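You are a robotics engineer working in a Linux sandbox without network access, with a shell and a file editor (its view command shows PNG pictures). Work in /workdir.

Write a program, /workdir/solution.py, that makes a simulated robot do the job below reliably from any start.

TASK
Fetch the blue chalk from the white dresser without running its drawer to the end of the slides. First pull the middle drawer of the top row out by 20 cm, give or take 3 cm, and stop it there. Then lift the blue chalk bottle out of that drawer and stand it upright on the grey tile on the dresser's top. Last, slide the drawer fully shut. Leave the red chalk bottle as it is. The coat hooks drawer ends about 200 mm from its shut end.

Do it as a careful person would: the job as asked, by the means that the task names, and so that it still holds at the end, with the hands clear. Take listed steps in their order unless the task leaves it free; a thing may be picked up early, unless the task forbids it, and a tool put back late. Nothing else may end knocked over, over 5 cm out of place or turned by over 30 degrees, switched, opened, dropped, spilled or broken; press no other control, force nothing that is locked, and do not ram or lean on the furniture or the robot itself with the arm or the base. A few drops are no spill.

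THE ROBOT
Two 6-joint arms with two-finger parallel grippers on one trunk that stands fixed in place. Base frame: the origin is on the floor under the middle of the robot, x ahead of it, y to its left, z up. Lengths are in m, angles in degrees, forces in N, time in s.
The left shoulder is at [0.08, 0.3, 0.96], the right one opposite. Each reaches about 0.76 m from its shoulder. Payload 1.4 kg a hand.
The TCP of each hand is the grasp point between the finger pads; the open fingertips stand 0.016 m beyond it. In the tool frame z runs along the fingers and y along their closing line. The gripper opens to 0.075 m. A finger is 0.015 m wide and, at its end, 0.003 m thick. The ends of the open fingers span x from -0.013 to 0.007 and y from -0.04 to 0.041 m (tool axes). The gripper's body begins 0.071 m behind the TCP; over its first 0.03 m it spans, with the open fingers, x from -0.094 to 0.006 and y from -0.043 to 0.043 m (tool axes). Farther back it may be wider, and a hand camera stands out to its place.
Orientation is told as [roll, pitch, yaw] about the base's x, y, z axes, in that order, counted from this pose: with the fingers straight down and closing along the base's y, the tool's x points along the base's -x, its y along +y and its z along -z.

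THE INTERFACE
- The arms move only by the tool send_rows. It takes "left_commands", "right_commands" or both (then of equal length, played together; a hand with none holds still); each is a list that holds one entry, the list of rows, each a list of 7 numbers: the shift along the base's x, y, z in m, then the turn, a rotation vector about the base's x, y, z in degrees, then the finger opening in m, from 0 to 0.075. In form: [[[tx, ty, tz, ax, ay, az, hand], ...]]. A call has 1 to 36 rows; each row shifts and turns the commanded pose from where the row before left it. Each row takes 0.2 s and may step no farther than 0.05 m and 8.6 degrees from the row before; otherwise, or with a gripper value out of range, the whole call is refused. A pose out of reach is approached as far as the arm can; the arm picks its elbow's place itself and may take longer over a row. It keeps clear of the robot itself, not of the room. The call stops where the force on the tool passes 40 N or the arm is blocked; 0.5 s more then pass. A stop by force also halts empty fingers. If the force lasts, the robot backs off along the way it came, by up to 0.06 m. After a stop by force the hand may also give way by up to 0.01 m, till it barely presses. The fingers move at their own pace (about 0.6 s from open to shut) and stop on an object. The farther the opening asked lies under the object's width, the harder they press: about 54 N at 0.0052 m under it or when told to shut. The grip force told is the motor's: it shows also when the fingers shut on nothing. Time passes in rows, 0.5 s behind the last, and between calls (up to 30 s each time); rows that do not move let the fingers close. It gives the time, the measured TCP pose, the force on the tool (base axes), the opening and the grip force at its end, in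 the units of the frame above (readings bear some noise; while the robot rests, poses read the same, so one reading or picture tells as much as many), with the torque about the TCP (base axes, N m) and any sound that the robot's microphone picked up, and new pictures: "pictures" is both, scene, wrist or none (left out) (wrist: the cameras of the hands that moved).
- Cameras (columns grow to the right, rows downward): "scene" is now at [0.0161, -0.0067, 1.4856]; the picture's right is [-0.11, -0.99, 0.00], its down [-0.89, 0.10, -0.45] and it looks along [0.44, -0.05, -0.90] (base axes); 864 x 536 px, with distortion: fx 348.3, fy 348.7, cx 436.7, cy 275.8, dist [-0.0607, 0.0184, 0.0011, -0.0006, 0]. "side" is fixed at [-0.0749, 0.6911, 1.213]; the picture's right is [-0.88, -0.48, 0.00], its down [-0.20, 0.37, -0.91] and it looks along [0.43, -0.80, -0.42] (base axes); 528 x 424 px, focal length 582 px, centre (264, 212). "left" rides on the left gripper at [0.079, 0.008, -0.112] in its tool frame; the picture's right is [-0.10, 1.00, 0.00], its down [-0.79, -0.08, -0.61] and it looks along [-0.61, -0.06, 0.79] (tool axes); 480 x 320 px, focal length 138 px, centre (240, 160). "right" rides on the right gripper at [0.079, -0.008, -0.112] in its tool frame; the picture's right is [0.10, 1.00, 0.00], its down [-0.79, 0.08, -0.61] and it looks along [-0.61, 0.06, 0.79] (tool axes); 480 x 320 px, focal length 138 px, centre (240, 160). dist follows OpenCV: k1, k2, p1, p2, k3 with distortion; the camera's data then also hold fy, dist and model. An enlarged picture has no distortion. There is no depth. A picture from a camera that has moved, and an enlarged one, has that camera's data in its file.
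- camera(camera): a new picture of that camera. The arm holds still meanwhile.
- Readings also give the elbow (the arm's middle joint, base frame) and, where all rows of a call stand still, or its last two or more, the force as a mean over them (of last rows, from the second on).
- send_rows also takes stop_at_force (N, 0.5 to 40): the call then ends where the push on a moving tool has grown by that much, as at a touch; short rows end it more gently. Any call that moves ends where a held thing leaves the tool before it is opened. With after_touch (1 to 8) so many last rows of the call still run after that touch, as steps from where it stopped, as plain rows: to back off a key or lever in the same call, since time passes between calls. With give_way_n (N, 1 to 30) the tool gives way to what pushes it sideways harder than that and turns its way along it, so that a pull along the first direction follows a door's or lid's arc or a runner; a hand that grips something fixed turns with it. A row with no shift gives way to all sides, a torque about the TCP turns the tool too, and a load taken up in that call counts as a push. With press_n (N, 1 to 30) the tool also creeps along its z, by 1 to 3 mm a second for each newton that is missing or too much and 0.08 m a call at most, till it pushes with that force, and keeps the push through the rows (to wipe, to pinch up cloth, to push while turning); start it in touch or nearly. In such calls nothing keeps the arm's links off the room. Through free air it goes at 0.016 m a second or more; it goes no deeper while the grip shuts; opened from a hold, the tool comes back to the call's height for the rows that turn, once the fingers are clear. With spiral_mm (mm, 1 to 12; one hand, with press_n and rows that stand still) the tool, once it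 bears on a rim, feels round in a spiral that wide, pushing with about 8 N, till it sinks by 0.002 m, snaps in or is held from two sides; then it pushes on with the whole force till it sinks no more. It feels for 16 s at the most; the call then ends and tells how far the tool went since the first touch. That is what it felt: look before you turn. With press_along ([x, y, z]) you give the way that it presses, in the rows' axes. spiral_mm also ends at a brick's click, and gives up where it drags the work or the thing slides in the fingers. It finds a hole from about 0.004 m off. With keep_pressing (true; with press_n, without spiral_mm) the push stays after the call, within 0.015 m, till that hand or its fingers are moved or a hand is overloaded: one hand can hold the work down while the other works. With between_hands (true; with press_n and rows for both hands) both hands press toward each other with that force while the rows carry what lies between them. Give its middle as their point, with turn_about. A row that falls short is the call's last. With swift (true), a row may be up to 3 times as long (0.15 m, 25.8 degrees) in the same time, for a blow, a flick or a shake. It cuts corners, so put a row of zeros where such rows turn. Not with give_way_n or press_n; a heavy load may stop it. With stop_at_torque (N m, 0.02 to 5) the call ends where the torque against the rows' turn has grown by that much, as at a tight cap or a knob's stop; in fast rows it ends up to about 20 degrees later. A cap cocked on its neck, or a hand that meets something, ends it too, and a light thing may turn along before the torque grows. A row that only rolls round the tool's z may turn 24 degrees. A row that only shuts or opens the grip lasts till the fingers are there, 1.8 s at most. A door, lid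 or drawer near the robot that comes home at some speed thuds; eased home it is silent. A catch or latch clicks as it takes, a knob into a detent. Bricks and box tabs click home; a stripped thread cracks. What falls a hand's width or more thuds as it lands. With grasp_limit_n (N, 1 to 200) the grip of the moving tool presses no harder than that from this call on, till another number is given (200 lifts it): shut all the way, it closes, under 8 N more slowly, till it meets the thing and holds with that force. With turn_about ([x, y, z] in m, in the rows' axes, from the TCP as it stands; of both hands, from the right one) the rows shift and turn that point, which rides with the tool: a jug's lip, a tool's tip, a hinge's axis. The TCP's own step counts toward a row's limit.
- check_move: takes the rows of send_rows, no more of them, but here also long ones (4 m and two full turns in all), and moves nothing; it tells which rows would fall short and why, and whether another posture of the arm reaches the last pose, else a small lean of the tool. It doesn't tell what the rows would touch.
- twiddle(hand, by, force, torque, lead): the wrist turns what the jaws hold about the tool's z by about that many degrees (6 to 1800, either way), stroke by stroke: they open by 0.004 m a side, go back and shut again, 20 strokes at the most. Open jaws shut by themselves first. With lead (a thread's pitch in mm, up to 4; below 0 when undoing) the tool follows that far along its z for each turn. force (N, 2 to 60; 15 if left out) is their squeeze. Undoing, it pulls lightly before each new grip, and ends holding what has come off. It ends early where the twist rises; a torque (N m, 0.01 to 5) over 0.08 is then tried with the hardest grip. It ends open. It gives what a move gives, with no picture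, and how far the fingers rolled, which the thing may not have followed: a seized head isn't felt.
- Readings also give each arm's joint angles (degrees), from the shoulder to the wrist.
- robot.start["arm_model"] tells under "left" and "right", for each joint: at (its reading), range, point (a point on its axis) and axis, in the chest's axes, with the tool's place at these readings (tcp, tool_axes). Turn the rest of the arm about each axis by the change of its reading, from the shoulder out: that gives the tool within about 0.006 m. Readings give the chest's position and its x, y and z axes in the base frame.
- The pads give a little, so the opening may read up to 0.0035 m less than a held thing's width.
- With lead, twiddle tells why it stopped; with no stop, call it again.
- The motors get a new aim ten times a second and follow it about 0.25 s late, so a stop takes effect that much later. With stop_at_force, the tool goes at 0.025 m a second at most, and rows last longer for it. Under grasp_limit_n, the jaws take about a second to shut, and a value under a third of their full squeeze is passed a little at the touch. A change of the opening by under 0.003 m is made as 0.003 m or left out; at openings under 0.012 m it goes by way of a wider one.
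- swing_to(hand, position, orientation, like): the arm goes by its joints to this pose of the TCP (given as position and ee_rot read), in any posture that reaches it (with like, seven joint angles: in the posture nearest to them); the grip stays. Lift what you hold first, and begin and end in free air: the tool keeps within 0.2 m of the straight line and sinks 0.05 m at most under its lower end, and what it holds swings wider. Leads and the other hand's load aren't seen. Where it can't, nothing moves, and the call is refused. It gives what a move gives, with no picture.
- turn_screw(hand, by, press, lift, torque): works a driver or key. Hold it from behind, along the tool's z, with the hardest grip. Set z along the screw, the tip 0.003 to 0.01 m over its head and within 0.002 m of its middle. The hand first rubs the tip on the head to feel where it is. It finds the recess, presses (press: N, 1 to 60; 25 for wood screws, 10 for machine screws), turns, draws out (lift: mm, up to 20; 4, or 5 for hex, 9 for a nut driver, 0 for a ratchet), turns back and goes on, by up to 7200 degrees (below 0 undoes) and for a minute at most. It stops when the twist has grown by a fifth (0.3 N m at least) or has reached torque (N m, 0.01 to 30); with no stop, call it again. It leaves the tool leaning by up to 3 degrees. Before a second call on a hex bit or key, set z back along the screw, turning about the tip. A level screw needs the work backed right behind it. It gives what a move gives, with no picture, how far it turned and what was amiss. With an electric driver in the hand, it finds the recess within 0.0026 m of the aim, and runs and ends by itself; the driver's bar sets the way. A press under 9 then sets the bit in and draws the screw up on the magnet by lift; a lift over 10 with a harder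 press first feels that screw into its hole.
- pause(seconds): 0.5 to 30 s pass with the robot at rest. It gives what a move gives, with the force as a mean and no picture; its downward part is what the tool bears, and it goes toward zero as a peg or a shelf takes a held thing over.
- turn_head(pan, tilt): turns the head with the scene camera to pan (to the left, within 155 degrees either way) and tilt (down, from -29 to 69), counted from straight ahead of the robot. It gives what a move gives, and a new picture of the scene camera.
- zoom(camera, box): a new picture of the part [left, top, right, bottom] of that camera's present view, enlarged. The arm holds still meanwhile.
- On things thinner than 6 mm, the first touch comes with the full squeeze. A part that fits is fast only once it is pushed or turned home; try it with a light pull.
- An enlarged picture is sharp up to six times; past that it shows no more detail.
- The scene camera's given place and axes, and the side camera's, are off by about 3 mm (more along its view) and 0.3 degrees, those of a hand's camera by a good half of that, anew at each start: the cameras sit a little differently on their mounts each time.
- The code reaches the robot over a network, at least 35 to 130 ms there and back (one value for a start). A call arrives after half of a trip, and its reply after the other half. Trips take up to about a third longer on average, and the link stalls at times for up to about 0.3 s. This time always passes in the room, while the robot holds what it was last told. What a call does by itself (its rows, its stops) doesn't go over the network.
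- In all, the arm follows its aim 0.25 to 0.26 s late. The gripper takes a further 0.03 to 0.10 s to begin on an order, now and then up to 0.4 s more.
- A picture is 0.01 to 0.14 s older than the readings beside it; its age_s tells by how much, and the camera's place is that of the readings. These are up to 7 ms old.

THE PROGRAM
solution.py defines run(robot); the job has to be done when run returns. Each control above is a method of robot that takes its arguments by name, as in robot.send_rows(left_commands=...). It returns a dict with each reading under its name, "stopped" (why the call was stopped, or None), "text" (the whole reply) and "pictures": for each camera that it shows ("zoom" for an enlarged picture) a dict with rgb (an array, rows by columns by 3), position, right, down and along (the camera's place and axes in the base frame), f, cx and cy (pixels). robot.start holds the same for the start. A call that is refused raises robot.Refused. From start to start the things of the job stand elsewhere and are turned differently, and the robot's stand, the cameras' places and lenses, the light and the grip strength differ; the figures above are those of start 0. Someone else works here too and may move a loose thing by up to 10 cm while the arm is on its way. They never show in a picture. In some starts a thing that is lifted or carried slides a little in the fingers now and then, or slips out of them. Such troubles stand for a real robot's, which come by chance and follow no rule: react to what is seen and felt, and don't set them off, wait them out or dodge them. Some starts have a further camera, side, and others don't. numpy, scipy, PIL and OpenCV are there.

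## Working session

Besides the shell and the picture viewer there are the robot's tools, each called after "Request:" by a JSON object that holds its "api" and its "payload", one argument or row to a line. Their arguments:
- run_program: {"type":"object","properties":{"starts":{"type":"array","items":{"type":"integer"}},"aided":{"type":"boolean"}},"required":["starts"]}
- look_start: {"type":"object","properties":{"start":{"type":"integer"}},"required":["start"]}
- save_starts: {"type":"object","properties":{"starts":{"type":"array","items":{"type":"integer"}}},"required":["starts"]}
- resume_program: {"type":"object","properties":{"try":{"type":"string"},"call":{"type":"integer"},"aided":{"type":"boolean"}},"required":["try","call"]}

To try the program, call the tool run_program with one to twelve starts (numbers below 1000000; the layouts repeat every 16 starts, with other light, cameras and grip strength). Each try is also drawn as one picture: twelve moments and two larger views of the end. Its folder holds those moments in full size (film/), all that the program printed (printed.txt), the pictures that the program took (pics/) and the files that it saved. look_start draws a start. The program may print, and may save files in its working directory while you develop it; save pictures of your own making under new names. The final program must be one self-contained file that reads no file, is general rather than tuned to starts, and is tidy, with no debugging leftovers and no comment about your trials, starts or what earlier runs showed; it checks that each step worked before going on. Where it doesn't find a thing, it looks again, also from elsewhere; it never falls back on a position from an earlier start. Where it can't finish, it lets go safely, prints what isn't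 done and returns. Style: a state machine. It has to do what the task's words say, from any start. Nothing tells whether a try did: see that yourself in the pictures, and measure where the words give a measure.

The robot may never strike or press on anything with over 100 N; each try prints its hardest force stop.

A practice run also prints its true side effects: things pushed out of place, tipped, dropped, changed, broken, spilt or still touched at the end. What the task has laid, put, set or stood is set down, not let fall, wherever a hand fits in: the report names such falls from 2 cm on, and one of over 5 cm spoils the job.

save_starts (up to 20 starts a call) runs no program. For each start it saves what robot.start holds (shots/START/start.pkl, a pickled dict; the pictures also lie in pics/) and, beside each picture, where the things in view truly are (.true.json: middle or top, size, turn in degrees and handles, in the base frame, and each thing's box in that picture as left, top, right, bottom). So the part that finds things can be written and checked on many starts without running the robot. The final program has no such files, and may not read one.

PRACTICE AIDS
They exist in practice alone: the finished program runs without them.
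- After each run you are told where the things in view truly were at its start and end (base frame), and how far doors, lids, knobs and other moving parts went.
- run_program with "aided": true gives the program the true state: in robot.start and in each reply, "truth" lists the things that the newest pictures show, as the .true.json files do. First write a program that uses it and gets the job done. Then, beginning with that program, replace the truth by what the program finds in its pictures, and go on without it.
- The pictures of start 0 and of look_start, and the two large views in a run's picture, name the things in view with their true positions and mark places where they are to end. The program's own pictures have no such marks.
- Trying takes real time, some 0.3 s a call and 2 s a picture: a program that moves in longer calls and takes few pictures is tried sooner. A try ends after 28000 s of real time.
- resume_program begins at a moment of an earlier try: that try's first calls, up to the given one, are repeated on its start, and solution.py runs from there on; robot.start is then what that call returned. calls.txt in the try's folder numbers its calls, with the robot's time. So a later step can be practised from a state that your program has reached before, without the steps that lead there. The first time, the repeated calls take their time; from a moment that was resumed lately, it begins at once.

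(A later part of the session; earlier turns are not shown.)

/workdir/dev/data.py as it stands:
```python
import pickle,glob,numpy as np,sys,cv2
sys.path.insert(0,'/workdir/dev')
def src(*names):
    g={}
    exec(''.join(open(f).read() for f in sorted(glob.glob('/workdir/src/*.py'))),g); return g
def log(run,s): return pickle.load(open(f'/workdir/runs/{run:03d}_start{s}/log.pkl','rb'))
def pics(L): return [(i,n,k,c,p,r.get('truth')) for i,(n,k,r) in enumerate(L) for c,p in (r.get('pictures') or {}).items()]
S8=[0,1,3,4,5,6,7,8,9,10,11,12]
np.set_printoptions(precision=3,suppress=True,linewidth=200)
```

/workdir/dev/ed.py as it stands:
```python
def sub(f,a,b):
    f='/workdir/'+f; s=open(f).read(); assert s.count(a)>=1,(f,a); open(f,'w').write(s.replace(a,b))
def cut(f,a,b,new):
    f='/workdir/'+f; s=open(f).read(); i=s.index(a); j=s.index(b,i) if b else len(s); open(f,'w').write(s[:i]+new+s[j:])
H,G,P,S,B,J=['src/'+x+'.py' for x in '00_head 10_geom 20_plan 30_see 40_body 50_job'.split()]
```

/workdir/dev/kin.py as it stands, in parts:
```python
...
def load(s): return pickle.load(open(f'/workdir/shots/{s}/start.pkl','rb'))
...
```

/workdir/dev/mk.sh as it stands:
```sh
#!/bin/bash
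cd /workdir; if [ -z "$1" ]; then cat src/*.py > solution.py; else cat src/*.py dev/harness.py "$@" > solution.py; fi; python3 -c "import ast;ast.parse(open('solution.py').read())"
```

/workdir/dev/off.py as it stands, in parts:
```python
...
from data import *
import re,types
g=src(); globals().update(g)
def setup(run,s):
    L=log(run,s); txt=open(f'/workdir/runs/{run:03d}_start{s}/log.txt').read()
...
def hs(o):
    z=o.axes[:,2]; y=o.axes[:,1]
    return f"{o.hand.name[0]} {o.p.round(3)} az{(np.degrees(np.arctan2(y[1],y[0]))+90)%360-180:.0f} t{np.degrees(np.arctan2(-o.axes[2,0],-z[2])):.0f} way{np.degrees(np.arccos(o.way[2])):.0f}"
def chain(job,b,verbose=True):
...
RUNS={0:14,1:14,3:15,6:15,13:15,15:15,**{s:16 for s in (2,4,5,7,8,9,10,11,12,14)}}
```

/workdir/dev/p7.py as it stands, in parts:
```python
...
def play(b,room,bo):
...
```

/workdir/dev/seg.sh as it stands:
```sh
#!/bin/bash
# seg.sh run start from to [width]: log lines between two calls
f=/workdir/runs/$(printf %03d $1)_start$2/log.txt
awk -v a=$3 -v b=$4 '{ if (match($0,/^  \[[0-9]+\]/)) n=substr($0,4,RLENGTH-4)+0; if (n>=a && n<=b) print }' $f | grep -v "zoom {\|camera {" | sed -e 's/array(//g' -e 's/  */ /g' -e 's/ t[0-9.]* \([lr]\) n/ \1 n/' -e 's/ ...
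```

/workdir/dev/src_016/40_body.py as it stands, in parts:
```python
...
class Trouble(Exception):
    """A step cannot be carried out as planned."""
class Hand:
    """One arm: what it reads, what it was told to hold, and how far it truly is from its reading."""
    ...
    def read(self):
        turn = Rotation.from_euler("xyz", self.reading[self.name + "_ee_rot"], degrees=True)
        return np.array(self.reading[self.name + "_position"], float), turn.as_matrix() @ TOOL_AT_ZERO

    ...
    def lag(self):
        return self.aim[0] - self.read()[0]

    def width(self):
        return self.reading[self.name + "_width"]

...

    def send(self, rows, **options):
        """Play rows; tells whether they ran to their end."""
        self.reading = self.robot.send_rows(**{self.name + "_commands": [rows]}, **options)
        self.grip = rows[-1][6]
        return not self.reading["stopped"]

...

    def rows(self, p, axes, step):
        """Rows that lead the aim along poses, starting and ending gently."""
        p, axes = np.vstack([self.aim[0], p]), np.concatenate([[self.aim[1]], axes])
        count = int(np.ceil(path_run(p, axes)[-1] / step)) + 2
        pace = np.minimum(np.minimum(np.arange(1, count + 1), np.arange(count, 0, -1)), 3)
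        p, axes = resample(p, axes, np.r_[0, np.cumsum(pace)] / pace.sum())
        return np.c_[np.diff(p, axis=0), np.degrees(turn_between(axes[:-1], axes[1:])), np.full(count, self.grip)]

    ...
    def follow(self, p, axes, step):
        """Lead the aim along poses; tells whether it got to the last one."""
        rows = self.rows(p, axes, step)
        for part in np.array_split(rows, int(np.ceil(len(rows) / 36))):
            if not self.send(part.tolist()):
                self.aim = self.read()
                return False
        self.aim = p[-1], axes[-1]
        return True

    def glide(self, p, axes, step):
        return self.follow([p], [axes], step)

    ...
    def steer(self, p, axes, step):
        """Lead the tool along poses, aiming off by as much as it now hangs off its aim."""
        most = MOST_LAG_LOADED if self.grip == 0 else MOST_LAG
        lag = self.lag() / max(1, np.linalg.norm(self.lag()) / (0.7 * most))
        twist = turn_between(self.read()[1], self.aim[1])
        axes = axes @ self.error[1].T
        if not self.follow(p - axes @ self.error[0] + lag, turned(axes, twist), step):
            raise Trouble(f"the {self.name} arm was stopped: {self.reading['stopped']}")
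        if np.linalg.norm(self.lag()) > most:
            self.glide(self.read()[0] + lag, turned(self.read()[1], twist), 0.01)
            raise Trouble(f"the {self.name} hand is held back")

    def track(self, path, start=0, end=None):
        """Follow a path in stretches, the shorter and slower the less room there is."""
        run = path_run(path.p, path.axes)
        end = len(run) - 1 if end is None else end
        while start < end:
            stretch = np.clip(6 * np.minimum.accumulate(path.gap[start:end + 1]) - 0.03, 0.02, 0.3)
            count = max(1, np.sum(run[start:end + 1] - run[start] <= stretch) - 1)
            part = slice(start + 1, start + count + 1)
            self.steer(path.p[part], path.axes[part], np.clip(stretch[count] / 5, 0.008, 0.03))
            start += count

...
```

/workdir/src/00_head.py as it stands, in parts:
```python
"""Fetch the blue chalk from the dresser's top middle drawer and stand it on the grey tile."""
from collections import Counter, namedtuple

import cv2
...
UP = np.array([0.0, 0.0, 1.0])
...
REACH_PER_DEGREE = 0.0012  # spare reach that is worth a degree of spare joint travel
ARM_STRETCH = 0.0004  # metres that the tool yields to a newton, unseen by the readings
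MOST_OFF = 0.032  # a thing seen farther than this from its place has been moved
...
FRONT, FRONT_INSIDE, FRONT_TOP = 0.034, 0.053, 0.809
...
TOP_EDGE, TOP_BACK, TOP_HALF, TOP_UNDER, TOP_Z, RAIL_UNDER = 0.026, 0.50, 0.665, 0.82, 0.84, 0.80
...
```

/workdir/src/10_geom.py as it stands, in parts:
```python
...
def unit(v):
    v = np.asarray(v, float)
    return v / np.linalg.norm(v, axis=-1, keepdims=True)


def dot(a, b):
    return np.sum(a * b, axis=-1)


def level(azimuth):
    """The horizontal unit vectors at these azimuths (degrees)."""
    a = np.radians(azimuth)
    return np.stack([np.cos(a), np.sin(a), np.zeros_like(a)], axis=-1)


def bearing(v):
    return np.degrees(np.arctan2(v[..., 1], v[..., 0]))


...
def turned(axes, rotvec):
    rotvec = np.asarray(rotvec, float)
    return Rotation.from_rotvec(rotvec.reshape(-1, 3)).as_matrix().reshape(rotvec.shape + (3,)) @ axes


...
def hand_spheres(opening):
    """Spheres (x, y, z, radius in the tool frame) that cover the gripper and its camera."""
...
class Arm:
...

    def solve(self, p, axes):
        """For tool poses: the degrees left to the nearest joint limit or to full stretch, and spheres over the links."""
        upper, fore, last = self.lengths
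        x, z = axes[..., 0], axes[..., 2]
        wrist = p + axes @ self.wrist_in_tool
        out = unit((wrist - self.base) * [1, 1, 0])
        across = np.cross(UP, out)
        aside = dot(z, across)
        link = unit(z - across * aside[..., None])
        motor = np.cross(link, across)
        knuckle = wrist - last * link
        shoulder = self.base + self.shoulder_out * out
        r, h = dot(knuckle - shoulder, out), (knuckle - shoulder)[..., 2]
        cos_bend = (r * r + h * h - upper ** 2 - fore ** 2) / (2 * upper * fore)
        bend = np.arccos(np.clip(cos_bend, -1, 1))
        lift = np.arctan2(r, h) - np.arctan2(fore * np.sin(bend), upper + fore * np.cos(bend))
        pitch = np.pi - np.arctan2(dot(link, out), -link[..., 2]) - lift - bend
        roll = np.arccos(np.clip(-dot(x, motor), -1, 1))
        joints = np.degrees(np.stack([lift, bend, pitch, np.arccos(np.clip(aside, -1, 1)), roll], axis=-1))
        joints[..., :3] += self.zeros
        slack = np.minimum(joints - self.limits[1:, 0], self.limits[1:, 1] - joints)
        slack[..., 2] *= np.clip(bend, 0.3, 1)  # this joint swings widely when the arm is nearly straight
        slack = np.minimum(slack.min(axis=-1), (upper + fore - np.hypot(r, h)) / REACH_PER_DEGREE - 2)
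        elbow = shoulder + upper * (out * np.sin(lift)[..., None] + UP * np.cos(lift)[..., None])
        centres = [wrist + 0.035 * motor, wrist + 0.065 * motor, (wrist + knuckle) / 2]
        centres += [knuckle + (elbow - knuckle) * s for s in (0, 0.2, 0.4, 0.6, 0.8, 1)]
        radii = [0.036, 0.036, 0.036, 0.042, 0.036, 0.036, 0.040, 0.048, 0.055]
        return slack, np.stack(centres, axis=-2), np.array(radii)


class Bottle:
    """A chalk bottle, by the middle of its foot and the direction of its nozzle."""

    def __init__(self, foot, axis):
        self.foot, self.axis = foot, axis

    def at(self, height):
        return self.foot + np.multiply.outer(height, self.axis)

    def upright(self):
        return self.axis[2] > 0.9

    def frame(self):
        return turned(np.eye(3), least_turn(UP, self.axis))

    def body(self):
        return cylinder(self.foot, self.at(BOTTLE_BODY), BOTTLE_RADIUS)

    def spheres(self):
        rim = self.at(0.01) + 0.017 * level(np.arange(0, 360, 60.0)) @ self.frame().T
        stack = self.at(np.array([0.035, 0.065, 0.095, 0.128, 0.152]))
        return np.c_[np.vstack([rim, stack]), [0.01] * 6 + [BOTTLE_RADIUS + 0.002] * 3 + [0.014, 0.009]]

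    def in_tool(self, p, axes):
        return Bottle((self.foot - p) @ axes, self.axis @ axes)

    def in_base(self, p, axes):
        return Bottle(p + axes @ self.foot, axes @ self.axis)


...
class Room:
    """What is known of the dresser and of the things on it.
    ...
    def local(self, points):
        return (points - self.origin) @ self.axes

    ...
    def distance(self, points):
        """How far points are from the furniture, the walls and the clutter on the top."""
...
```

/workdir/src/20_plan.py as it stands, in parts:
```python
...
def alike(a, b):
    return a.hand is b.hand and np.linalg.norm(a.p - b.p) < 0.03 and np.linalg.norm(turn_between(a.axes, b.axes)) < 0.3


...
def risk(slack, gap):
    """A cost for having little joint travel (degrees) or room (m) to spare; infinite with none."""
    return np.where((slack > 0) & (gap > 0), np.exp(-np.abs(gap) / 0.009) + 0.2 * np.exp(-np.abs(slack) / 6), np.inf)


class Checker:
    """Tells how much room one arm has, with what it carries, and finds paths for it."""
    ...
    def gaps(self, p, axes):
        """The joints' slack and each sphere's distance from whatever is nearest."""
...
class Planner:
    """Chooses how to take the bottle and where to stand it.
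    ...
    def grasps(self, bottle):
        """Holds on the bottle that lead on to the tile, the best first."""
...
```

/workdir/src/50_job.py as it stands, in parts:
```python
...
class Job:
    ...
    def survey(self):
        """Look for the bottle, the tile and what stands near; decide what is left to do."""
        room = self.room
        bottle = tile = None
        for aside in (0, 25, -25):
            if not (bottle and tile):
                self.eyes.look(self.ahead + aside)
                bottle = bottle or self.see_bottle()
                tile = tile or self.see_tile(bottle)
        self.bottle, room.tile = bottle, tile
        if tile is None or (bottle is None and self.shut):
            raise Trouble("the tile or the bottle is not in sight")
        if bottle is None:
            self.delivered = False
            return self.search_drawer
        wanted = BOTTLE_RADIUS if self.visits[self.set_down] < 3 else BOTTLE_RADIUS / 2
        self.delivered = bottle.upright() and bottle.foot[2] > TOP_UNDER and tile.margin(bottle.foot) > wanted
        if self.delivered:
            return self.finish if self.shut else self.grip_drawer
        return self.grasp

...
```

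```bash
cd /workdir/dev; python3 - <<'E'
from off import *
L=log(18,29); rob=types.SimpleNamespace(start=L[0][2]); h=Hand(rob,'right')
room=Room([.462,-.05,0],0.); room.opening=.2139
ch=Checker(h.arm,room,.069)
for i in (84,85,87,89,91):
    h.reading=L[i][2]; p,a=h.read(); sl,g=ch.gaps(p,a); _,c,r=ch.spheres(p,a)
    print(i,sl.round(1),(g[:9]*1000).round(0),'hand',(g[9:].min()*1000).round(0),g[9:].argmin())
print(c[:9],r[:9]); print(h.arm.lengths,h.arm.wrist_in_tool)
E
cd ..; dev/seg.sh 18 29 73 87 170 | grep "SEE\|ERR"; grep -o "END grasp.*" runs/018_start29/log.txt | head -1 | cut -c1-200; ls runs/018_start29/film runs/018_start29/pics | head -50 | tr '\n' ' '; grep -o "^  \[9[01]\] t[0-9.]*" runs/018_start29/log.txt
```

```text
84 21.3 [ 35.  17.  66.  78. 117. 157. 182. 166. 123.] hand 4.0 21
85 21.5 [ 32.  12.  59.  67. 106. 147. 177. 173. 128.] hand 6.0 22
87 21.5 [ 32.  12.  59.  67. 106. 147. 177. 172. 128.] hand 6.0 22
89 21.1 [ 32.  12.  60.  68. 107. 147. 177. 172. 128.] hand 6.0 22
91 21.3 [ 30.  11.  60.  67. 106. 146. 177. 173. 129.] hand 8.0 22
[[ 0.423 -0.135  0.849]
 [ 0.447 -0.123  0.862]
 [ 0.379 -0.154  0.866]
 [ 0.364 -0.162  0.899]
 [ 0.344 -0.171  0.944]
 [ 0.324 -0.18   0.99 ]
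 [ 0.304 -0.189  1.035]
 [ 0.285 -0.198  1.081]
 [ 0.265 -0.207  1.126]] [0.036 0.036 0.036 0.042 0.036 0.036 0.04  0.048 0.055]
[0.264 0.252 0.074] [-0.044 -0.    -0.166]
 SEE find_bottle (None, B[ .3553 -.0159 .593 ][. . 1])
 SEE survey_top T[ .6187 -.0544 .849 ]
 SEE match_bottle (B[ .3553 -.0159 .593 ][. . 1], None)
 SEE match_bottle (B[ .3553 -.0159 .593 ][. . 1], None)
 SEE match_bottle (B[ .3553 -.0159 .593 ][. . 1], B[ .3627 -.0151 .5889][-.029 .01 1 ])
 ERR [([-3.4, 2.8, -3.3]), [-.6, -1 , 1.3]))]
 SEE match_bottle (B[ .3553 -.0159 .593 ][. . 1], None)
END grasp opening 0.2149 bottle None held B[-0.0196 -0.      0.109 ][ 0.193  0.    -0.981] hold H right [ 0.355 -0.016  0.705] az52 t-10 way0 T[ 0.6187 -0.0544  0.849 ] err [(array([ 3.2, -3.5,  7.6])
runs/018_start29/film: 00_0s.png 01_22s.png 02_46s.png 03_81s.png 04_96s.png 05_120s.png 06_138s.png 07_172s.png 08_207s.png 09_271s.png 10_330s.png 11_353s.png  runs/018_start29/pics: 000_left.json 000_left.png 000_right.json 000_right.png 000_scene.json 000_scene.png 000_side.json 000_side.png 006_scene.json 006_scene.png 007_zoom.json 007_zoom.png 012_zoom.json 012_zoom.png 015_zoom.json 015_zoom.png 020_zoom.json 020_zoom.png 049_scene.json 049_scene.png 050_zoom.json 050_zoom.png 055_zoom.json 055_zoom.png 058_zoom.json 058_zoom.png 060_zoom.json 060_zoom.png 084_scene.json 084_scene.png 085_zoom.json 085_zoom.png 086_scene.json 086_scene.png 087_zoom.json   [90] t119.8
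  [91] t121.3
```

```bash
cd /workdir/dev; cat > gaps.py <<'E'
from off import *
def true_room(L):
    t=[t for t in L[0][2]['truth'] if t['name']=='coat hooks drawer'][0]; hd=np.array(t['handles'][0]); return Room(hd*[1,1,0],bearing(-np.array(t['axis'])))
def poses(runs):
  for f in sorted(sum([glob.glob(f'/workdir/runs/{r:03d}_start*/log.pkl') for r in runs],[])):
    L=pickle.load(open(f,'rb')); room=true_room(L); rob=types.SimpleNamespace(start=L[0][2]); H={n:Hand(rob,n) for n in('left','right')}
    for i,(n,k,r) in enumerate(L):
        for t in r.get('truth') or []:
            if t['name']=='coat hooks drawer': room.opening=t['now']
        if n=='send_rows':
            h=H['left' if 'left_commands' in k else 'right']; h.reading=r
            yield f.split('/')[-2],i,room,h,r
if __name__=='__main__':
    out=[]
    for name,i,room,h,r in poses([15,16,18]):
        if h.width()<.025 and r[h.name+'_grip_force']>20: continue
        _,c,_=h.arm.solve(*h.read()); m=unit(c[1]-c[0]); w=c[0]-.035*m
        d=room.distance(w+np.outer([.035,.05,.065,.08,.095],m)); out.append((d[2],name,i,(d*1000).round(0),'leant' in r['text']))
    seen=set()
    for o in sorted(out,key=lambda o:o[0]):
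        if (o[1],o[4]) in seen: continue
        seen.add((o[1],o[4])); print(o[1:])
        if len(seen)>7: break
E
python3 gaps.py
```

```text
('018_start26', 94, array([52., 45., 40., 40., 45.]), False)
('016_start10', 107, array([53., 46., 42., 42., 46.]), False)
('016_start7', 62, array([62., 51., 42., 36., 35.]), False)
('018_start46', 63, array([70., 56., 42., 29., 16.]), False)
('016_start14', 63, array([72., 58., 44., 31., 18.]), False)
('018_start22', 88, array([65., 55., 46., 39., 32.]), False)
('015_start15', 94, array([51., 47., 47., 50., 56.]), False)
('018_start29', 91, array([66., 55., 47., 41., 40.]), True)
```

```bash
cd /workdir; for f in runs/018_start17 runs/018_start25 runs/016_start9 runs/014_start3 runs/015_start3; do grep -B1 "out of reach" $f/log.txt | grep "^  \[" | sed -e 's/  */ /g' -e 's/ a\[.*lag/ lag/' -e 's/ F \[.*hand out of reach, approached as far as the arm can://' -e 's/ F \[.*//' | cut -c1-150; echo; done; grep -h -c "out of reach" runs/01[0-3]*/log.txt | tr '\n' ' '; sed -n 1,3p runs/018_start25/calls.txt | cut -c1-200
```

```text
 [116] t161.4 r n8 d[ 9. 22. 34.] lag [ 6. 6. 30.]
 [117] t163.6 r n8 d[ 34. 148. 8.] lag [ 7. 10. 15.] row 8 (row 8: the arm is stretched; short by 0.004 m and 0.0 degrees)']
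 [121] t166.3 r n6 d[18. -2. 13.] lag [14. 4. 29.] row 5 (row 5: the arm is stretched; short by 0.006 m and 1.0 degrees)']
 [122] t167.8 r n5 d[ 7. -5. 14.] lag [18. 6. 42.] row 4 (row 4: the arm is stretched; short by 0.005 m and 1.0 degrees)']

 [123] t168.7 l n8 d[33. 7. 36.] lag [ 7. -2. 24.]
 [124] t170.4 l n5 d[80. 21. -0.] lag [ 9. 0. 20.] row 5 (row 5: the arm is stretched; short by 0.004 m and 0.0 degrees)']
 [130] t176.2 l n6 d[ 1. -1. 26.] lag [ 8. 1. 40.]
 [131] t177.6 l n7 d[ 13. -6. -22.] lag [18. -5. 5.] row 4 (row 4: the arm is stretched; short by 0.006 m and 0.0 degrees)']
 [132] t179.4 l n9 d[ 11. -6. -38.] lag [ 27. -10. -6.] row 5 (row 5: the arm is stretched; short by 0.006 m and 0.0 degrees)']

 [66] t90.7 l n3 d[-6. 2. 0.] lag [-4. -1. -7.]
 [67] t91.8 l n6 d[ 6. 6. -21.] lag [ 4. 6. -26.] row 2 (row 2: joint 4 at its end (1 is at the shoulder); short by 0.004 m and 1.0 degrees)']



0 0 0 16 1 1.9 s send_rows
2 3.7 s send_rows
3 6.0 s send_rows
```

```bash
cd /workdir; python3 - <<'E'
import sys; sys.path.insert(0,'dev')
from ed import *
sub(H,'from collections import Counter, namedtuple\n','import re\nfrom collections import Counter, namedtuple\n')
sub(H,'ARM_STRETCH =','SPARE_REACH = 0.003  # by so much an aim stays short of the arm\'s full stretch\nARM_STRETCH =')
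cut(G,'    def solve(self, p, axes):','class Bottle:','''    def plane(self, p, axes):
        """For tool poses: the wrist, the level direction in which the arm points, and its last link's direction."""
        wrist = p + axes @ self.wrist_in_tool
        out = unit((wrist - self.base) * [1, 1, 0])
        across = np.cross(UP, out)
        return wrist, out, unit(axes[..., 2] - across * dot(axes[..., 2], across)[..., None])

    def within_reach(self, p, axes):
        """The positions, drawn in as far as they overstretch the arm."""
        wrist, out, link = self.plane(p, axes)
        span = wrist - self.lengths[2] * link - self.base - self.shoulder_out * out
        return p - out * np.maximum(np.linalg.norm(span, axis=-1, keepdims=True) + SPARE_REACH - self.lengths[:2].sum(), 0)

    def solve(self, p, axes):
        """For tool poses: the degrees left to the nearest joint limit or to full stretch, and spheres over the links."""
        upper, fore, last = self.lengths
        wrist, out, link = self.plane(p, axes)
        across = np.cross(UP, out)
        motor = np.cross(link, across)
        knuckle, shoulder = wrist - last * link, self.base + self.shoulder_out * out
        r, h = dot(knuckle - shoulder, out), (knuckle - shoulder)[..., 2]
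        bend = np.arccos(np.clip((r * r + h * h - upper ** 2 - fore ** 2) / (2 * upper * fore), -1, 1))
        lift = np.arctan2(r, h) - np.arctan2(fore * np.sin(bend), upper + fore * np.cos(bend))
        pitch = np.pi - np.arctan2(dot(link, out), -link[..., 2]) - lift - bend
        yaw, roll = (np.arccos(np.clip(cosine, -1, 1)) for cosine in (dot(axes[..., 2], across), -dot(axes[..., 0], motor)))
        joints = np.degrees(np.stack([lift, bend, pitch, yaw, roll], axis=-1))
        joints[..., :3] += self.zeros
        slack = np.minimum(joints - self.limits[1:, 0], self.limits[1:, 1] - joints)
        slack[..., 2] *= np.clip(bend, 0.3, 1)  # the pitch swings widely when the arm is nearly straight
        slack = np.minimum(slack.min(axis=-1), (upper + fore - SPARE_REACH - np.hypot(r, h)) / REACH_PER_DEGREE)

        elbow = shoulder + upper * (out * np.sin(lift)[..., None] + UP * np.cos(lift)[..., None])
        centres = [wrist + 0.035 * motor, wrist + 0.065 * motor, (wrist + knuckle) / 2]
        centres += [wrist + 0.088 * motor + 0.022 * (c * link + s * across) for c, s, _ in level(np.arange(-90, 91, 45.0))]
        centres += [knuckle + (elbow - knuckle) * s for s in (0, 0.2, 0.4, 0.6, 0.8, 1)]
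        radii = [0.036] * 3 + [0.016] * 5 + [0.042, 0.036, 0.036, 0.040, 0.048, 0.055]
        return slack, np.stack(centres, axis=-2), np.array(radii)


''')
cut(B,'    def send(self, rows, **options):','    def rows(self','''    def play(self, rows, **options):
        """Play rows and keep track of the aim; tells whether all were played with the arm's links clear."""
        was_leaning = "leant on" in self.reading["text"]
        self.reading = self.robot.send_rows(**{self.name + "_commands": [np.asarray(rows).tolist()]}, **options)
        self.grip, text = rows[-1][6], self.reading["text"]
        if self.reading["stopped"]:
            self.aim = self.read()
            return False
        short = re.search(r"out of reach.*?row (\\d+)", text)
        played = rows[:int(short[1])] if short else rows
        for row in played:
            self.aim = self.aim[0] + row[:3], turned(self.aim[1], np.radians(row[3:6]))
        return len(played) == len(rows) and (was_leaning or "leant on" not in text)

    def set_grip(self, opening, **options):
        self.play([[0.0] * 6 + [opening]], **options)

''')
cut(B,'''        rows = self.rows(p, axes, step)
        for part''','    def glide(','''        rows = self.rows(p, axes, step)
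        return all(self.play(part) for part in np.array_split(rows, int(np.ceil(len(rows) / 36))))

''')
cut(B,'''        axes = axes @ self.error[1].T
        if not self.follow(''','    def track(','''        axes = axes @ self.error[1].T
        p, axes = p - axes @ self.error[0] + lag, turned(axes, twist)
        if not self.follow(self.arm.within_reach(p, axes), axes, step):
            raise Trouble(f"the {self.name} arm was stopped: {self.reading['stopped'] or 'it can go no farther'}")
        if np.linalg.norm(self.lag()) > most:
            self.glide(self.read()[0] + lag, turned(self.read()[1], twist), 0.01)
            if np.linalg.norm(self.lag()) > most:  # it gave way freely, so it is the record of the aim that is off
                self.aim = self.read()
            raise Trouble(f"the {self.name} hand is held back")

''')
sub(J,'''        if bottle is None:
            self.delivered = False
''','''        if bottle is None or not (bottle.upright() or bottle.foot[2] > TOP_UNDER):
            self.delivered = False
''')
E
cd dev; python3 - <<'E'
from gaps import *
print('text' in log(18,25)[0][2])
out=[]
for name,i,room,h,r in poses([15,16,18]):
    if h.width()<.025 and r[h.name+'_grip_force']>20: continue
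    _,c,rad=h.arm.solve(*h.read()); out.append(((room.distance(c)-rad)[3:8].min(),name,i,'leant' in r['text']))
    if 'stretched' in r['text']: pass
seen=set()
for o in sorted(out):
    if (o[1],o[3]) in seen: continue
    seen.add((o[1],o[3])); print(round(o[0]*1000),o[1:])
    if len(seen)>6: break
for s in range(16):
    job=setup(RUNS[s],s); print(s,*[re.sub(r'\[.*?\] az','az',x) for x in chain(job,job.bottle)],sep=' | ')
E
```

```text
True
-4 ('018_start46', 61, False)
-4 ('016_start7', 64, False)
-2 ('016_start14', 63, False)
0 ('018_start22', 88, False)
1 ('018_start23', 63, False)
3 ('018_start29', 90, True)
3 ('018_start29', 92, False)
0 | r az75 t45 way30 (53°,20mm) -> [ 0.595 -0.06   0.849] (46°,68mm) | off 0
1 | r az68 t45 way60 (36°,22mm) -> [ 0.66  -0.204  0.84 ] (29°,50mm) | r az8 t70 way60 (65°,62mm) -> [ 0.723 -0.034  0.849] (17°,34mm) | off 7
2 | r az98 t65 way30 (30°,8mm) -> [0.657 0.038 0.849] (21°,74mm) | off 0
3 | l az-67 t45 way60 (62°,18mm) -> [0.566 0.004 0.84 ] (45°,72mm) | r az15 t85 way85 (40°,42mm) -> [ 0.765 -0.013  0.849] (3°,25mm) | off 28
4 | l az-90 t55 way60 (41°,10mm) -> [0.69  0.255 0.849] (33°,100mm) | off 0
5 | l az-98 t65 way30 (31°,9mm) -> [0.613 0.109 0.84 ] (77°,86mm) | r az38 t65 way60 (27°,51mm) -> [ 0.71  -0.112  0.849] (34°,47mm) | off 0
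6 | l az-105 t80 way0 (16°,5mm) -> [0.729 0.03  0.849] (29°,24mm) | off 0
7 | r az0 t5 way0 (46°,2mm) -> [ 0.504 -0.085  0.593] (30°,6mm) | l az-83 t60 way30 (46°,20mm) -> [0.674 0.033 0.849] (23°,86mm) | off 0
8 | l az-52 t40 way60 (56°,9mm) -> [0.609 0.049 0.849] (12°,81mm) | off 14
9 | r az60 t55 way85 (49°,6mm) -> [0.62  0.003 0.84 ] (39°,74mm) | l az-15 t80 way85 (53°,46mm) -> [0.756 0.027 0.849] (8°,24mm) | off 14
10 | l az0 t55 way60 (27°,4mm) -> [0.658 0.531 0.849] (36°,60mm) | off 0
11 | l az-60 t50 way30 (44°,20mm) -> [0.659 0.124 0.849] (34°,69mm) | off 0
12 | l az-60 t60 way0 (50°,14mm) -> [0.653 0.223 0.849] (75°,111mm) | off 0
13 | r az112 t65 way85 (23°,0mm) -> [ 0.619 -0.05   0.849] (75°,34mm) | off 0
14 | l az-98 t65 way0 (29°,8mm) -> [0.666 0.049 0.84 ] (48°,85mm) | r az30 t70 way60 (30°,47mm) -> [ 0.743 -0.086  0.849] (15°,34mm) | off 7
15 | l az-60 t35 way85 (59°,8mm) -> [0.569 0.098 0.84 ] (40°,71mm) | r az30 t75 way85 (64°,46mm) -> [ 0.733 -0.016  0.849] (12°,36mm) | off 14
```

```bash
cd /workdir; python3 - <<'E'
import sys; sys.path.insert(0,'dev')
from ed import *
sub(P,'''    return np.where((slack > 0) & (gap > 0), np.exp(-np.abs(gap) / 0.009) + 0.2 * np.exp(-np.abs(slack) / 6), np.inf)
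''','''    cost = np.exp(-np.abs(gap) / 0.009) + np.exp(-np.abs(gap) / 0.003) + 0.2 * np.exp(-np.abs(slack) / 6)
    return np.where((slack > 0) & (gap > 0), cost, np.inf)
''')
sub(G,'[0.016] * 5','[0.015] * 5')
E
cd dev; python3 - <<'E'
from off import *
for s in (2,6,7,13):
    job=setup(RUNS[s],s); b=job.bottle
    for d in (-.004,0,.004):
        print(s,d,*[re.sub(r'\[.*?\] az','az',x) for x in chain(job,Bottle(b.foot+d*job.room.inward,UP))],sep=' | ')
E
```

```text
2 | -0.004 | r az98 t65 way30 (30°,4mm) -> [0.657 0.038 0.849] (21°,74mm) | off 0
2 | 0 | r az98 t65 way30 (30°,8mm) -> [0.657 0.038 0.849] (21°,74mm) | off 0
2 | 0.004 | r az98 t60 way30 (34°,11mm) -> [0.651 0.035 0.849] (12°,88mm) | off 7
6 | -0.004 | l az-105 t65 way0 (29°,6mm) -> [0.709 0.037 0.849] (10°,74mm) | off 21
6 | 0 | l az-105 t80 way0 (16°,6mm) -> [0.729 0.03  0.849] (29°,24mm) | off 0
6 | 0.004 | l az-105 t85 way30 (13°,9mm) -> [0.729 0.03  0.849] (36°,25mm) | off 0
7 | -0.004 | r az8 t5 way0 (48°,2mm) -> [ 0.504 -0.085  0.593] (30°,7mm) | l az-83 t60 way30 (46°,20mm) -> [0.674 0.033 0.849] (23°,86mm) | off 0
7 | 0 | r az0 t5 way0 (46°,2mm) -> [ 0.504 -0.085  0.593] (30°,7mm) | l az-83 t60 way30 (46°,20mm) -> [0.674 0.033 0.849] (23°,86mm) | off 0
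7 | 0.004 | l az-98 t65 way30 (32°,2mm) -> [0.674 0.033 0.849] (34°,85mm) | off 0
13 | -0.004 | l az-45 t-5 way0 (26°,5mm) -> [ 0.404 -0.019  0.593] (22°,16mm) | r az82 t50 way30 (50°,21mm) -> [ 0.619 -0.05   0.849] (36°,96mm) | off 0
13 | 0 | l az-52 t-5 way0 (24°,7mm) -> [ 0.404 -0.019  0.593] (22°,16mm) | r az82 t50 way30 (50°,21mm) -> [ 0.619 -0.05   0.849] (36°,96mm) | off 0
13 | 0.004 | l az-60 t-5 way0 (24°,9mm) -> [ 0.404 -0.019  0.593] (22°,16mm) | r az82 t50 way30 (50°,21mm) -> [ 0.619 -0.05   0.849] (36°,96mm) | off 0
```

```bash
cd /workdir; cd dev; python3 - <<'E'
from off import *
job=setup(RUNS[7],7); b=job.bottle; pl=Planner(job.hands,job.room); print(job.room.local(b.foot)[0]+job.room.opening-FRONT_INSIDE)
seen=[]
for h in pl.grasps(b):
    if any(alike(h,x) for x in seen): continue
    seen.append(h); ch=pl.checkers[h.hand]; sl,g=ch.gaps(h.p,h.axes); k=np.argsort(g)[:3]
    print(hs(h),round(float(sl)),[(int(i)-14, round(g[i]*1000)) for i in k])
    if len(seen)>7: break
print(hand_spheres(.069)[[12,13,14,15,16,17,18,19,20,21,22,23,24,25,26,27,28,29,30,31,32,33,34]].round(3).tolist())
E
```

```text
0.056617613154275846
r [ 0.46  -0.086  0.705] az0 t5 way0 46 [(39, 2), (38, 4), (34, 4)]
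r [ 0.46  -0.086  0.705] az-60 t-0 way0 35 [(34, 2), (4, 3), (1, 7)]
r [ 0.46  -0.086  0.705] az60 t-0 way0 32 [(34, 2), (18, 3), (15, 7)]
r [ 0.46  -0.086  0.705] az75 t-10 way0 13 [(18, 0), (15, 3), (19, 5)]
r [ 0.46  -0.086  0.705] az-75 t-10 way0 24 [(4, 0), (1, 3), (5, 4)]
[[-0.057, -0.032, -0.088, 0.013], [-0.083, -0.032, -0.088, 0.013], [-0.003, 0.031, 0.008, 0.009], [-0.004, 0.036, -0.022, 0.011], [-0.004, 0.044, -0.044, 0.011], [-0.04, 0.044, -0.044, 0.011], [-0.003, 0.05, -0.062, 0.011], [-0.019, 0.05, -0.062, 0.011], [-0.036, 0.05, -0.062, 0.011], [-0.052, 0.05, -0.062, 0.011], [-0.069, 0.05, -0.062, 0.011], [-0.085, 0.05, -0.062, 0.011], [-0.005, 0.032, -0.088, 0.013], [-0.031, 0.032, -0.088, 0.013], [-0.057, 0.032, -0.088, 0.013], [-0.083, 0.032, -0.088, 0.013], [-0.008, 0.0, -0.086, 0.015], [-0.08, 0.0, -0.086, 0.015], [-0.044, 0.0, -0.115, 0.032], [-0.044, 0.0, -0.14, 0.032], [-0.044, 0.0, -0.165, 0.032], [-0.082, 0.0, -0.105, 0.018], [0.087, 0.0, -0.122, 0.02]]
```

```bash
cd /workdir; dev/mk.sh dev/none.py
```

```text
(no output)
```

Request:
{"api": "run_program", "payload": {
  "starts": [39,55,45,25,35,38],
  "aided": true
}}

```text
start 39: the program ran to its end; ended at 225 s after 161 calls; force stops 0; side effects: none; picture: runs/019_start39/film.png
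truly, at the start (base frame, m): coat hooks drawer middle [0.747, -0.05, 0.645], slid to 0.0 (shut 0.0, open 0.32); floor tile middle [0.683, 0.035, 0.844], turned 24.0 degrees; paint tin middle [0.711, 0.371, 0.901], turned -92.0 degrees; wall tile middle [0.696, -0.528, 0.85], turned -89.0 degrees; wall tile middle [0.696, -0.53, 0.864], turned -91.0 degrees; wood filler tub middle [0.71, 0.512, 0.882], turned -88.0 degrees; chalk bottle middle [0.77, -0.23, 0.92], turned -90.0 degrees; wall tile middle [0.696, -0.529, 0.843], turned -90.0 degrees; wall tile middle [0.696, -0.531, 0.857], turned -91.0 degrees; rosettes drawer middle [0.747, 0.386, 0.645], slid to 0.0 (shut 0.0, open 0.32); paint tin middle [0.834, 0.37, 0.901], turned -86.0 degrees
truly, at the end (base frame, m): coat hooks drawer middle [0.747, -0.05, 0.645], slid to -0.0 (shut 0.0, open 0.32); chalk bottle middle [0.674, 0.037, 0.929], turned 8.0 degrees; floor tile middle [0.683, 0.035, 0.844], turned 24.0 degrees
truly, parts that move: coat hooks drawer slides from 0 (shut) to 320 (open) mm: 0 at the start, 0 to 212.9 on the way, -0 at the end; rosettes drawer slides from 0 (shut) to 320 (open) mm: 0 at the start, 0 to 0 on the way, 0 at the end; spare drawer slides from 0 (shut) to 320 (open) mm: 0 at the start, 0 to 0 on the way, 0 at the end
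carry: the left arm was stopped: stopped in row 7 (left hand): the held thing left the tool; the commanded pose is now the measured one
Done: the blue chalk stands on the tile and the drawer is shut.

start 55: the program ran to its end; ended at 196 s after 135 calls; force stops 0; side effects: none; picture: runs/019_start55/film.png
truly, at the start (base frame, m): coat hooks drawer middle [0.747, -0.05, 0.645], slid to 0.0 (shut 0.0, open 0.32); floor tile middle [0.683, 0.035, 0.844], turned 24.0 degrees; paint tin middle [0.711, 0.371, 0.901], turned -92.0 degrees; wall tile middle [0.696, -0.528, 0.85], turned -89.0 degrees; wall tile middle [0.696, -0.53, 0.864], turned -91.0 degrees; wood filler tub middle [0.71, 0.512, 0.882], turned -88.0 degrees; wall tile middle [0.696, -0.529, 0.843], turned -90.0 degrees; wall tile middle [0.696, -0.531, 0.857], turned -91.0 degrees; chalk bottle middle [0.77, -0.23, 0.92], turned -90.0 degrees; rosettes drawer middle [0.747, 0.386, 0.645], slid to 0.0 (shut 0.0, open 0.32); paint tin middle [0.834, 0.37, 0.901], turned -86.0 degrees; wall tile middle [0.786, -0.529, 0.857], turned -94.0 degrees; wall tile middle [0.785, -0.531, 0.864], turned -89.0 degrees
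truly, at the end (base frame, m): coat hooks drawer middle [0.747, -0.05, 0.645], slid to -0.0 (shut 0.0, open 0.32); chalk bottle middle [0.681, 0.039, 0.929], turned 6.0 degrees; floor tile middle [0.683, 0.035, 0.844], turned 24.0 degrees
truly, parts that move: coat hooks drawer slides from 0 (shut) to 320 (open) mm: 0 at the start, 0 to 213.6 on the way, -0 at the end; rosettes drawer slides from 0 (shut) to 320 (open) mm: 0 at the start, 0 to 0 on the way, 0 at the end; spare drawer slides from 0 (shut) to 320 (open) mm: 0 at the start, 0 to 0 on the way, 0 at the end
Done: the blue chalk stands on the tile and the drawer is shut.

start 45: the program ran to its end; ended at 318 s after 233 calls; force stops 0; side effects: none; picture: runs/019_start45/film.png
truly, at the start (base frame, m): coat hooks drawer middle [0.647, -0.05, 0.645], slid to 0.0 (shut 0.0, open 0.32); floor tile middle [0.62, -0.051, 0.844], turned 53.0 degrees; paint tin middle [0.611, 0.371, 0.901], turned -92.0 degrees; chalk bottle middle [0.67, -0.23, 0.92], turned -90.0 degrees; wood filler tub middle [0.61, 0.512, 0.882], turned -88.0 degrees; wall tile middle [0.596, -0.528, 0.85], turned -89.0 degrees; wall tile middle [0.596, -0.53, 0.864], turned -91.0 degrees; wall tile middle [0.596, -0.529, 0.843], turned -90.0 degrees; wall tile middle [0.596, -0.531, 0.857], turned -91.0 degrees; paint tin middle [0.734, 0.37, 0.901], turned -86.0 degrees; rosettes drawer middle [0.647, 0.386, 0.645], slid to 0.0 (shut 0.0, open 0.32); wall tile middle [0.685, -0.531, 0.864], turned -89.0 degrees; bulbs drawer middle [0.647, -0.486, 0.645], slid to 0.0 (shut 0.0, open 0.32); wood filler tub middle [0.729, 0.512, 0.882], turned -86.0 degrees
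truly, at the end (base frame, m): coat hooks drawer middle [0.647, -0.05, 0.645], slid to -0.0 (shut 0.0, open 0.32); chalk bottle middle [0.605, -0.058, 0.929], turned -43.0 degrees; floor tile middle [0.62, -0.051, 0.844], turned 53.0 degrees; paint tin middle [0.611, 0.371, 0.901], turned -92.0 degrees; wall tile middle [0.596, -0.53, 0.864], turned -91.0 degrees; wood filler tub middle [0.61, 0.512, 0.882], turned -88.0 degrees; wall tile middle [0.596, -0.531, 0.857], turned -91.0 degrees; wall tile middle [0.596, -0.528, 0.85], turned -89.0 degrees; wall tile middle [0.596, -0.529, 0.843], turned -90.0 degrees
truly, parts that move: coat hooks drawer slides from 0 (shut) to 320 (open) mm: 0 at the start, 0 to 211.9 on the way, -0 at the end; rosettes drawer slides from 0 (shut) to 320 (open) mm: 0 at the start, 0 to 0 on the way, 0 at the end; bulbs drawer slides from 0 (shut) to 320 (open) mm: 0 at the start, 0 to 0 on the way, 0 at the end; spare drawer slides from 0 (shut) to 320 (open) mm: 0 at the start, 0 to 0 on the way, 0 at the end
Done: the blue chalk stands on the tile and the drawer is shut.

start 25: the program ran to its end; ended at 264 s after 184 calls; force stops 0; side effects: none; picture: runs/019_start25/film.png
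truly, at the start (base frame, m): coat hooks drawer middle [0.697, 0.0, 0.645], slid to 0.0 (shut 0.0, open 0.32); floor tile middle [0.766, 0.02, 0.844], turned 176.0 degrees; paint tin middle [0.661, 0.421, 0.901], turned -92.0 degrees; wall tile middle [0.646, -0.478, 0.85], turned -89.0 degrees; wall tile middle [0.646, -0.48, 0.864], turned -91.0 degrees; wall tile middle [0.646, -0.481, 0.857], turned -91.0 degrees; wall tile middle [0.646, -0.479, 0.843], turned -90.0 degrees; chalk bottle middle [0.72, -0.173, 0.92], turned -90.0 degrees; wood filler tub middle [0.66, 0.562, 0.882], turned -88.0 degrees; wall tile middle [0.736, -0.479, 0.857], turned -94.0 degrees; wall tile middle [0.735, -0.481, 0.864], turned -89.0 degrees; wall tile middle [0.736, -0.478, 0.85], turned -87.0 degrees; wall tile middle [0.736, -0.482, 0.843], turned -94.0 degrees; paint tin middle [0.784, 0.42, 0.901], turned -86.0 degrees; bulbs drawer middle [0.697, -0.436, 0.645], slid to 0.0 (shut 0.0, open 0.32); rosettes drawer middle [0.697, 0.436, 0.645], slid to 0.0 (shut 0.0, open 0.32)
truly, at the end (base frame, m): coat hooks drawer middle [0.697, 0.0, 0.645], slid to 0.0 (shut 0.0, open 0.32); chalk bottle middle [0.732, 0.03, 0.929], turned 106.0 degrees; floor tile middle [0.766, 0.02, 0.844], turned 176.0 degrees; wall tile middle [0.646, -0.48, 0.864], turned -91.0 degrees; wall tile middle [0.646, -0.481, 0.857], turned -91.0 degrees; wall tile middle [0.646, -0.478, 0.85], turned -89.0 degrees; wall tile middle [0.646, -0.479, 0.843], turned -90.0 degrees; paint tin middle [0.661, 0.421, 0.901], turned -92.0 degrees; wood filler tub middle [0.66, 0.562, 0.882], turned -88.0 degrees
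truly, parts that move: coat hooks drawer slides from 0 (shut) to 320 (open) mm: 0 at the start, 0 to 208.6 on the way, 0 at the end; bulbs drawer slides from 0 (shut) to 320 (open) mm: 0 at the start, 0 to 0 on the way, 0 at the end; rosettes drawer slides from 0 (shut) to 320 (open) mm: 0 at the start, 0 to 0 on the way, 0 at the end; spare drawer slides from 0 (shut) to 320 (open) mm: 0 at the start, 0 to 0 on the way, 0 at the end
Done: the blue chalk stands on the tile and the drawer is shut.

start 35: the program ran to its end; ended at 308 s after 227 calls; force stops 0; side effects: none; picture: runs/019_start35/film.png
truly, at the start (base frame, m): coat hooks drawer middle [0.647, 0.05, 0.645], slid to 0.0 (shut 0.0, open 0.32); floor tile middle [0.785, -0.009, 0.844], turned 129.0 degrees; wall tile middle [0.596, -0.43, 0.864], turned -91.0 degrees; wall tile middle [0.596, -0.428, 0.85], turned -89.0 degrees; wall tile middle [0.596, -0.431, 0.857], turned -91.0 degrees; wall tile middle [0.596, -0.429, 0.843], turned -90.0 degrees; paint tin middle [0.611, 0.471, 0.901], turned -92.0 degrees; wall tile middle [0.685, -0.431, 0.864], turned -89.0 degrees; wall tile middle [0.686, -0.429, 0.857], turned -94.0 degrees; wall tile middle [0.686, -0.428, 0.85], turned -87.0 degrees; wall tile middle [0.686, -0.432, 0.843], turned -94.0 degrees; bulbs drawer middle [0.647, -0.386, 0.645], slid to 0.0 (shut 0.0, open 0.32); paint tin middle [0.734, 0.47, 0.901], turned -86.0 degrees; wood filler tub middle [0.61, 0.612, 0.882], turned -88.0 degrees; rosettes drawer middle [0.647, 0.486, 0.645], slid to 0.0 (shut 0.0, open 0.32)
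truly, at the end (base frame, m): coat hooks drawer middle [0.647, 0.05, 0.645], slid to -0.0 (shut 0.0, open 0.32); chalk bottle middle [0.759, -0.018, 0.929], turned -42.0 degrees; floor tile middle [0.785, -0.009, 0.844], turned 129.0 degrees; wall tile middle [0.596, -0.43, 0.864], turned -91.0 degrees; wall tile middle [0.596, -0.431, 0.857], turned -91.0 degrees; paint tin middle [0.611, 0.471, 0.901], turned -92.0 degrees; wall tile middle [0.596, -0.428, 0.85], turned -89.0 degrees; wall tile middle [0.596, -0.429, 0.843], turned -90.0 degrees; wood filler tub middle [0.61, 0.612, 0.882], turned -88.0 degrees; wall tile middle [0.685, -0.431, 0.864], turned -89.0 degrees; wall tile middle [0.686, -0.429, 0.857], turned -94.0 degrees; wall tile middle [0.686, -0.428, 0.85], turned -87.0 degrees; wall tile middle [0.686, -0.432, 0.843], turned -94.0 degrees
truly, parts that move: coat hooks drawer slides from 0 (shut) to 320 (open) mm: 0 at the start, 0 to 210.9 on the way, -0 at the end; bulbs drawer slides from 0 (shut) to 320 (open) mm: 0 at the start, 0 to 0 on the way, 0 at the end; rosettes drawer slides from 0 (shut) to 320 (open) mm: 0 at the start, 0 to 0 on the way, 0 at the end; spare drawer slides from 0 (shut) to 320 (open) mm: 0 at the start, 0 to 0 on the way, 0 at the end
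Done: the blue chalk stands on the tile and the drawer is shut.

start 38: the program ran to its end; ended at 275 s after 194 calls; force stops 0; side effects: none; picture: runs/019_start38/film.png
truly, at the start (base frame, m): coat hooks drawer middle [0.647, -0.05, 0.645], slid to 0.0 (shut 0.0, open 0.32); floor tile middle [0.74, 0.024, 0.844], turned -155.0 degrees; paint tin middle [0.611, 0.371, 0.901], turned -92.0 degrees; wood filler tub middle [0.61, 0.512, 0.882], turned -88.0 degrees; wall tile middle [0.596, -0.528, 0.85], turned -89.0 degrees; wall tile middle [0.596, -0.53, 0.864], turned -91.0 degrees; wall tile middle [0.596, -0.529, 0.843], turned -90.0 degrees; wall tile middle [0.596, -0.531, 0.857], turned -91.0 degrees; paint tin middle [0.734, 0.37, 0.901], turned -86.0 degrees; rosettes drawer middle [0.647, 0.386, 0.645], slid to 0.0 (shut 0.0, open 0.32); wall tile middle [0.685, -0.531, 0.864], turned -89.0 degrees; bulbs drawer middle [0.647, -0.486, 0.645], slid to 0.0 (shut 0.0, open 0.32); wood filler tub middle [0.729, 0.512, 0.882], turned -86.0 degrees
truly, at the end (base frame, m): coat hooks drawer middle [0.647, -0.05, 0.645], slid to -0.0 (shut 0.0, open 0.32); chalk bottle middle [0.733, 0.027, 0.929], turned -25.0 degrees; floor tile middle [0.74, 0.024, 0.844], turned -155.0 degrees; wood filler tub middle [0.61, 0.512, 0.882], turned -88.0 degrees; wall tile middle [0.596, -0.53, 0.864], turned -91.0 degrees; wall tile middle [0.596, -0.531, 0.857], turned -91.0 degrees; wall tile middle [0.596, -0.528, 0.85], turned -89.0 degrees; paint tin middle [0.611, 0.371, 0.901], turned -92.0 degrees; wall tile middle [0.596, -0.529, 0.843], turned -90.0 degrees
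truly, parts that move: coat hooks drawer slides from 0 (shut) to 320 (open) mm: 0 at the start, 0 to 215.1 on the way, -0 at the end; rosettes drawer slides from 0 (shut) to 320 (open) mm: 0 at the start, 0 to 0 on the way, 0 at the end; bulbs drawer slides from 0 (shut) to 320 (open) mm: 0 at the start, 0 to 0 on the way, 0 at the end; spare drawer slides from 0 (shut) to 320 (open) mm: 0 at the start, 0 to 0 on the way, 0 at the end
Done: the blue chalk stands on the tile and the drawer is shut.
```

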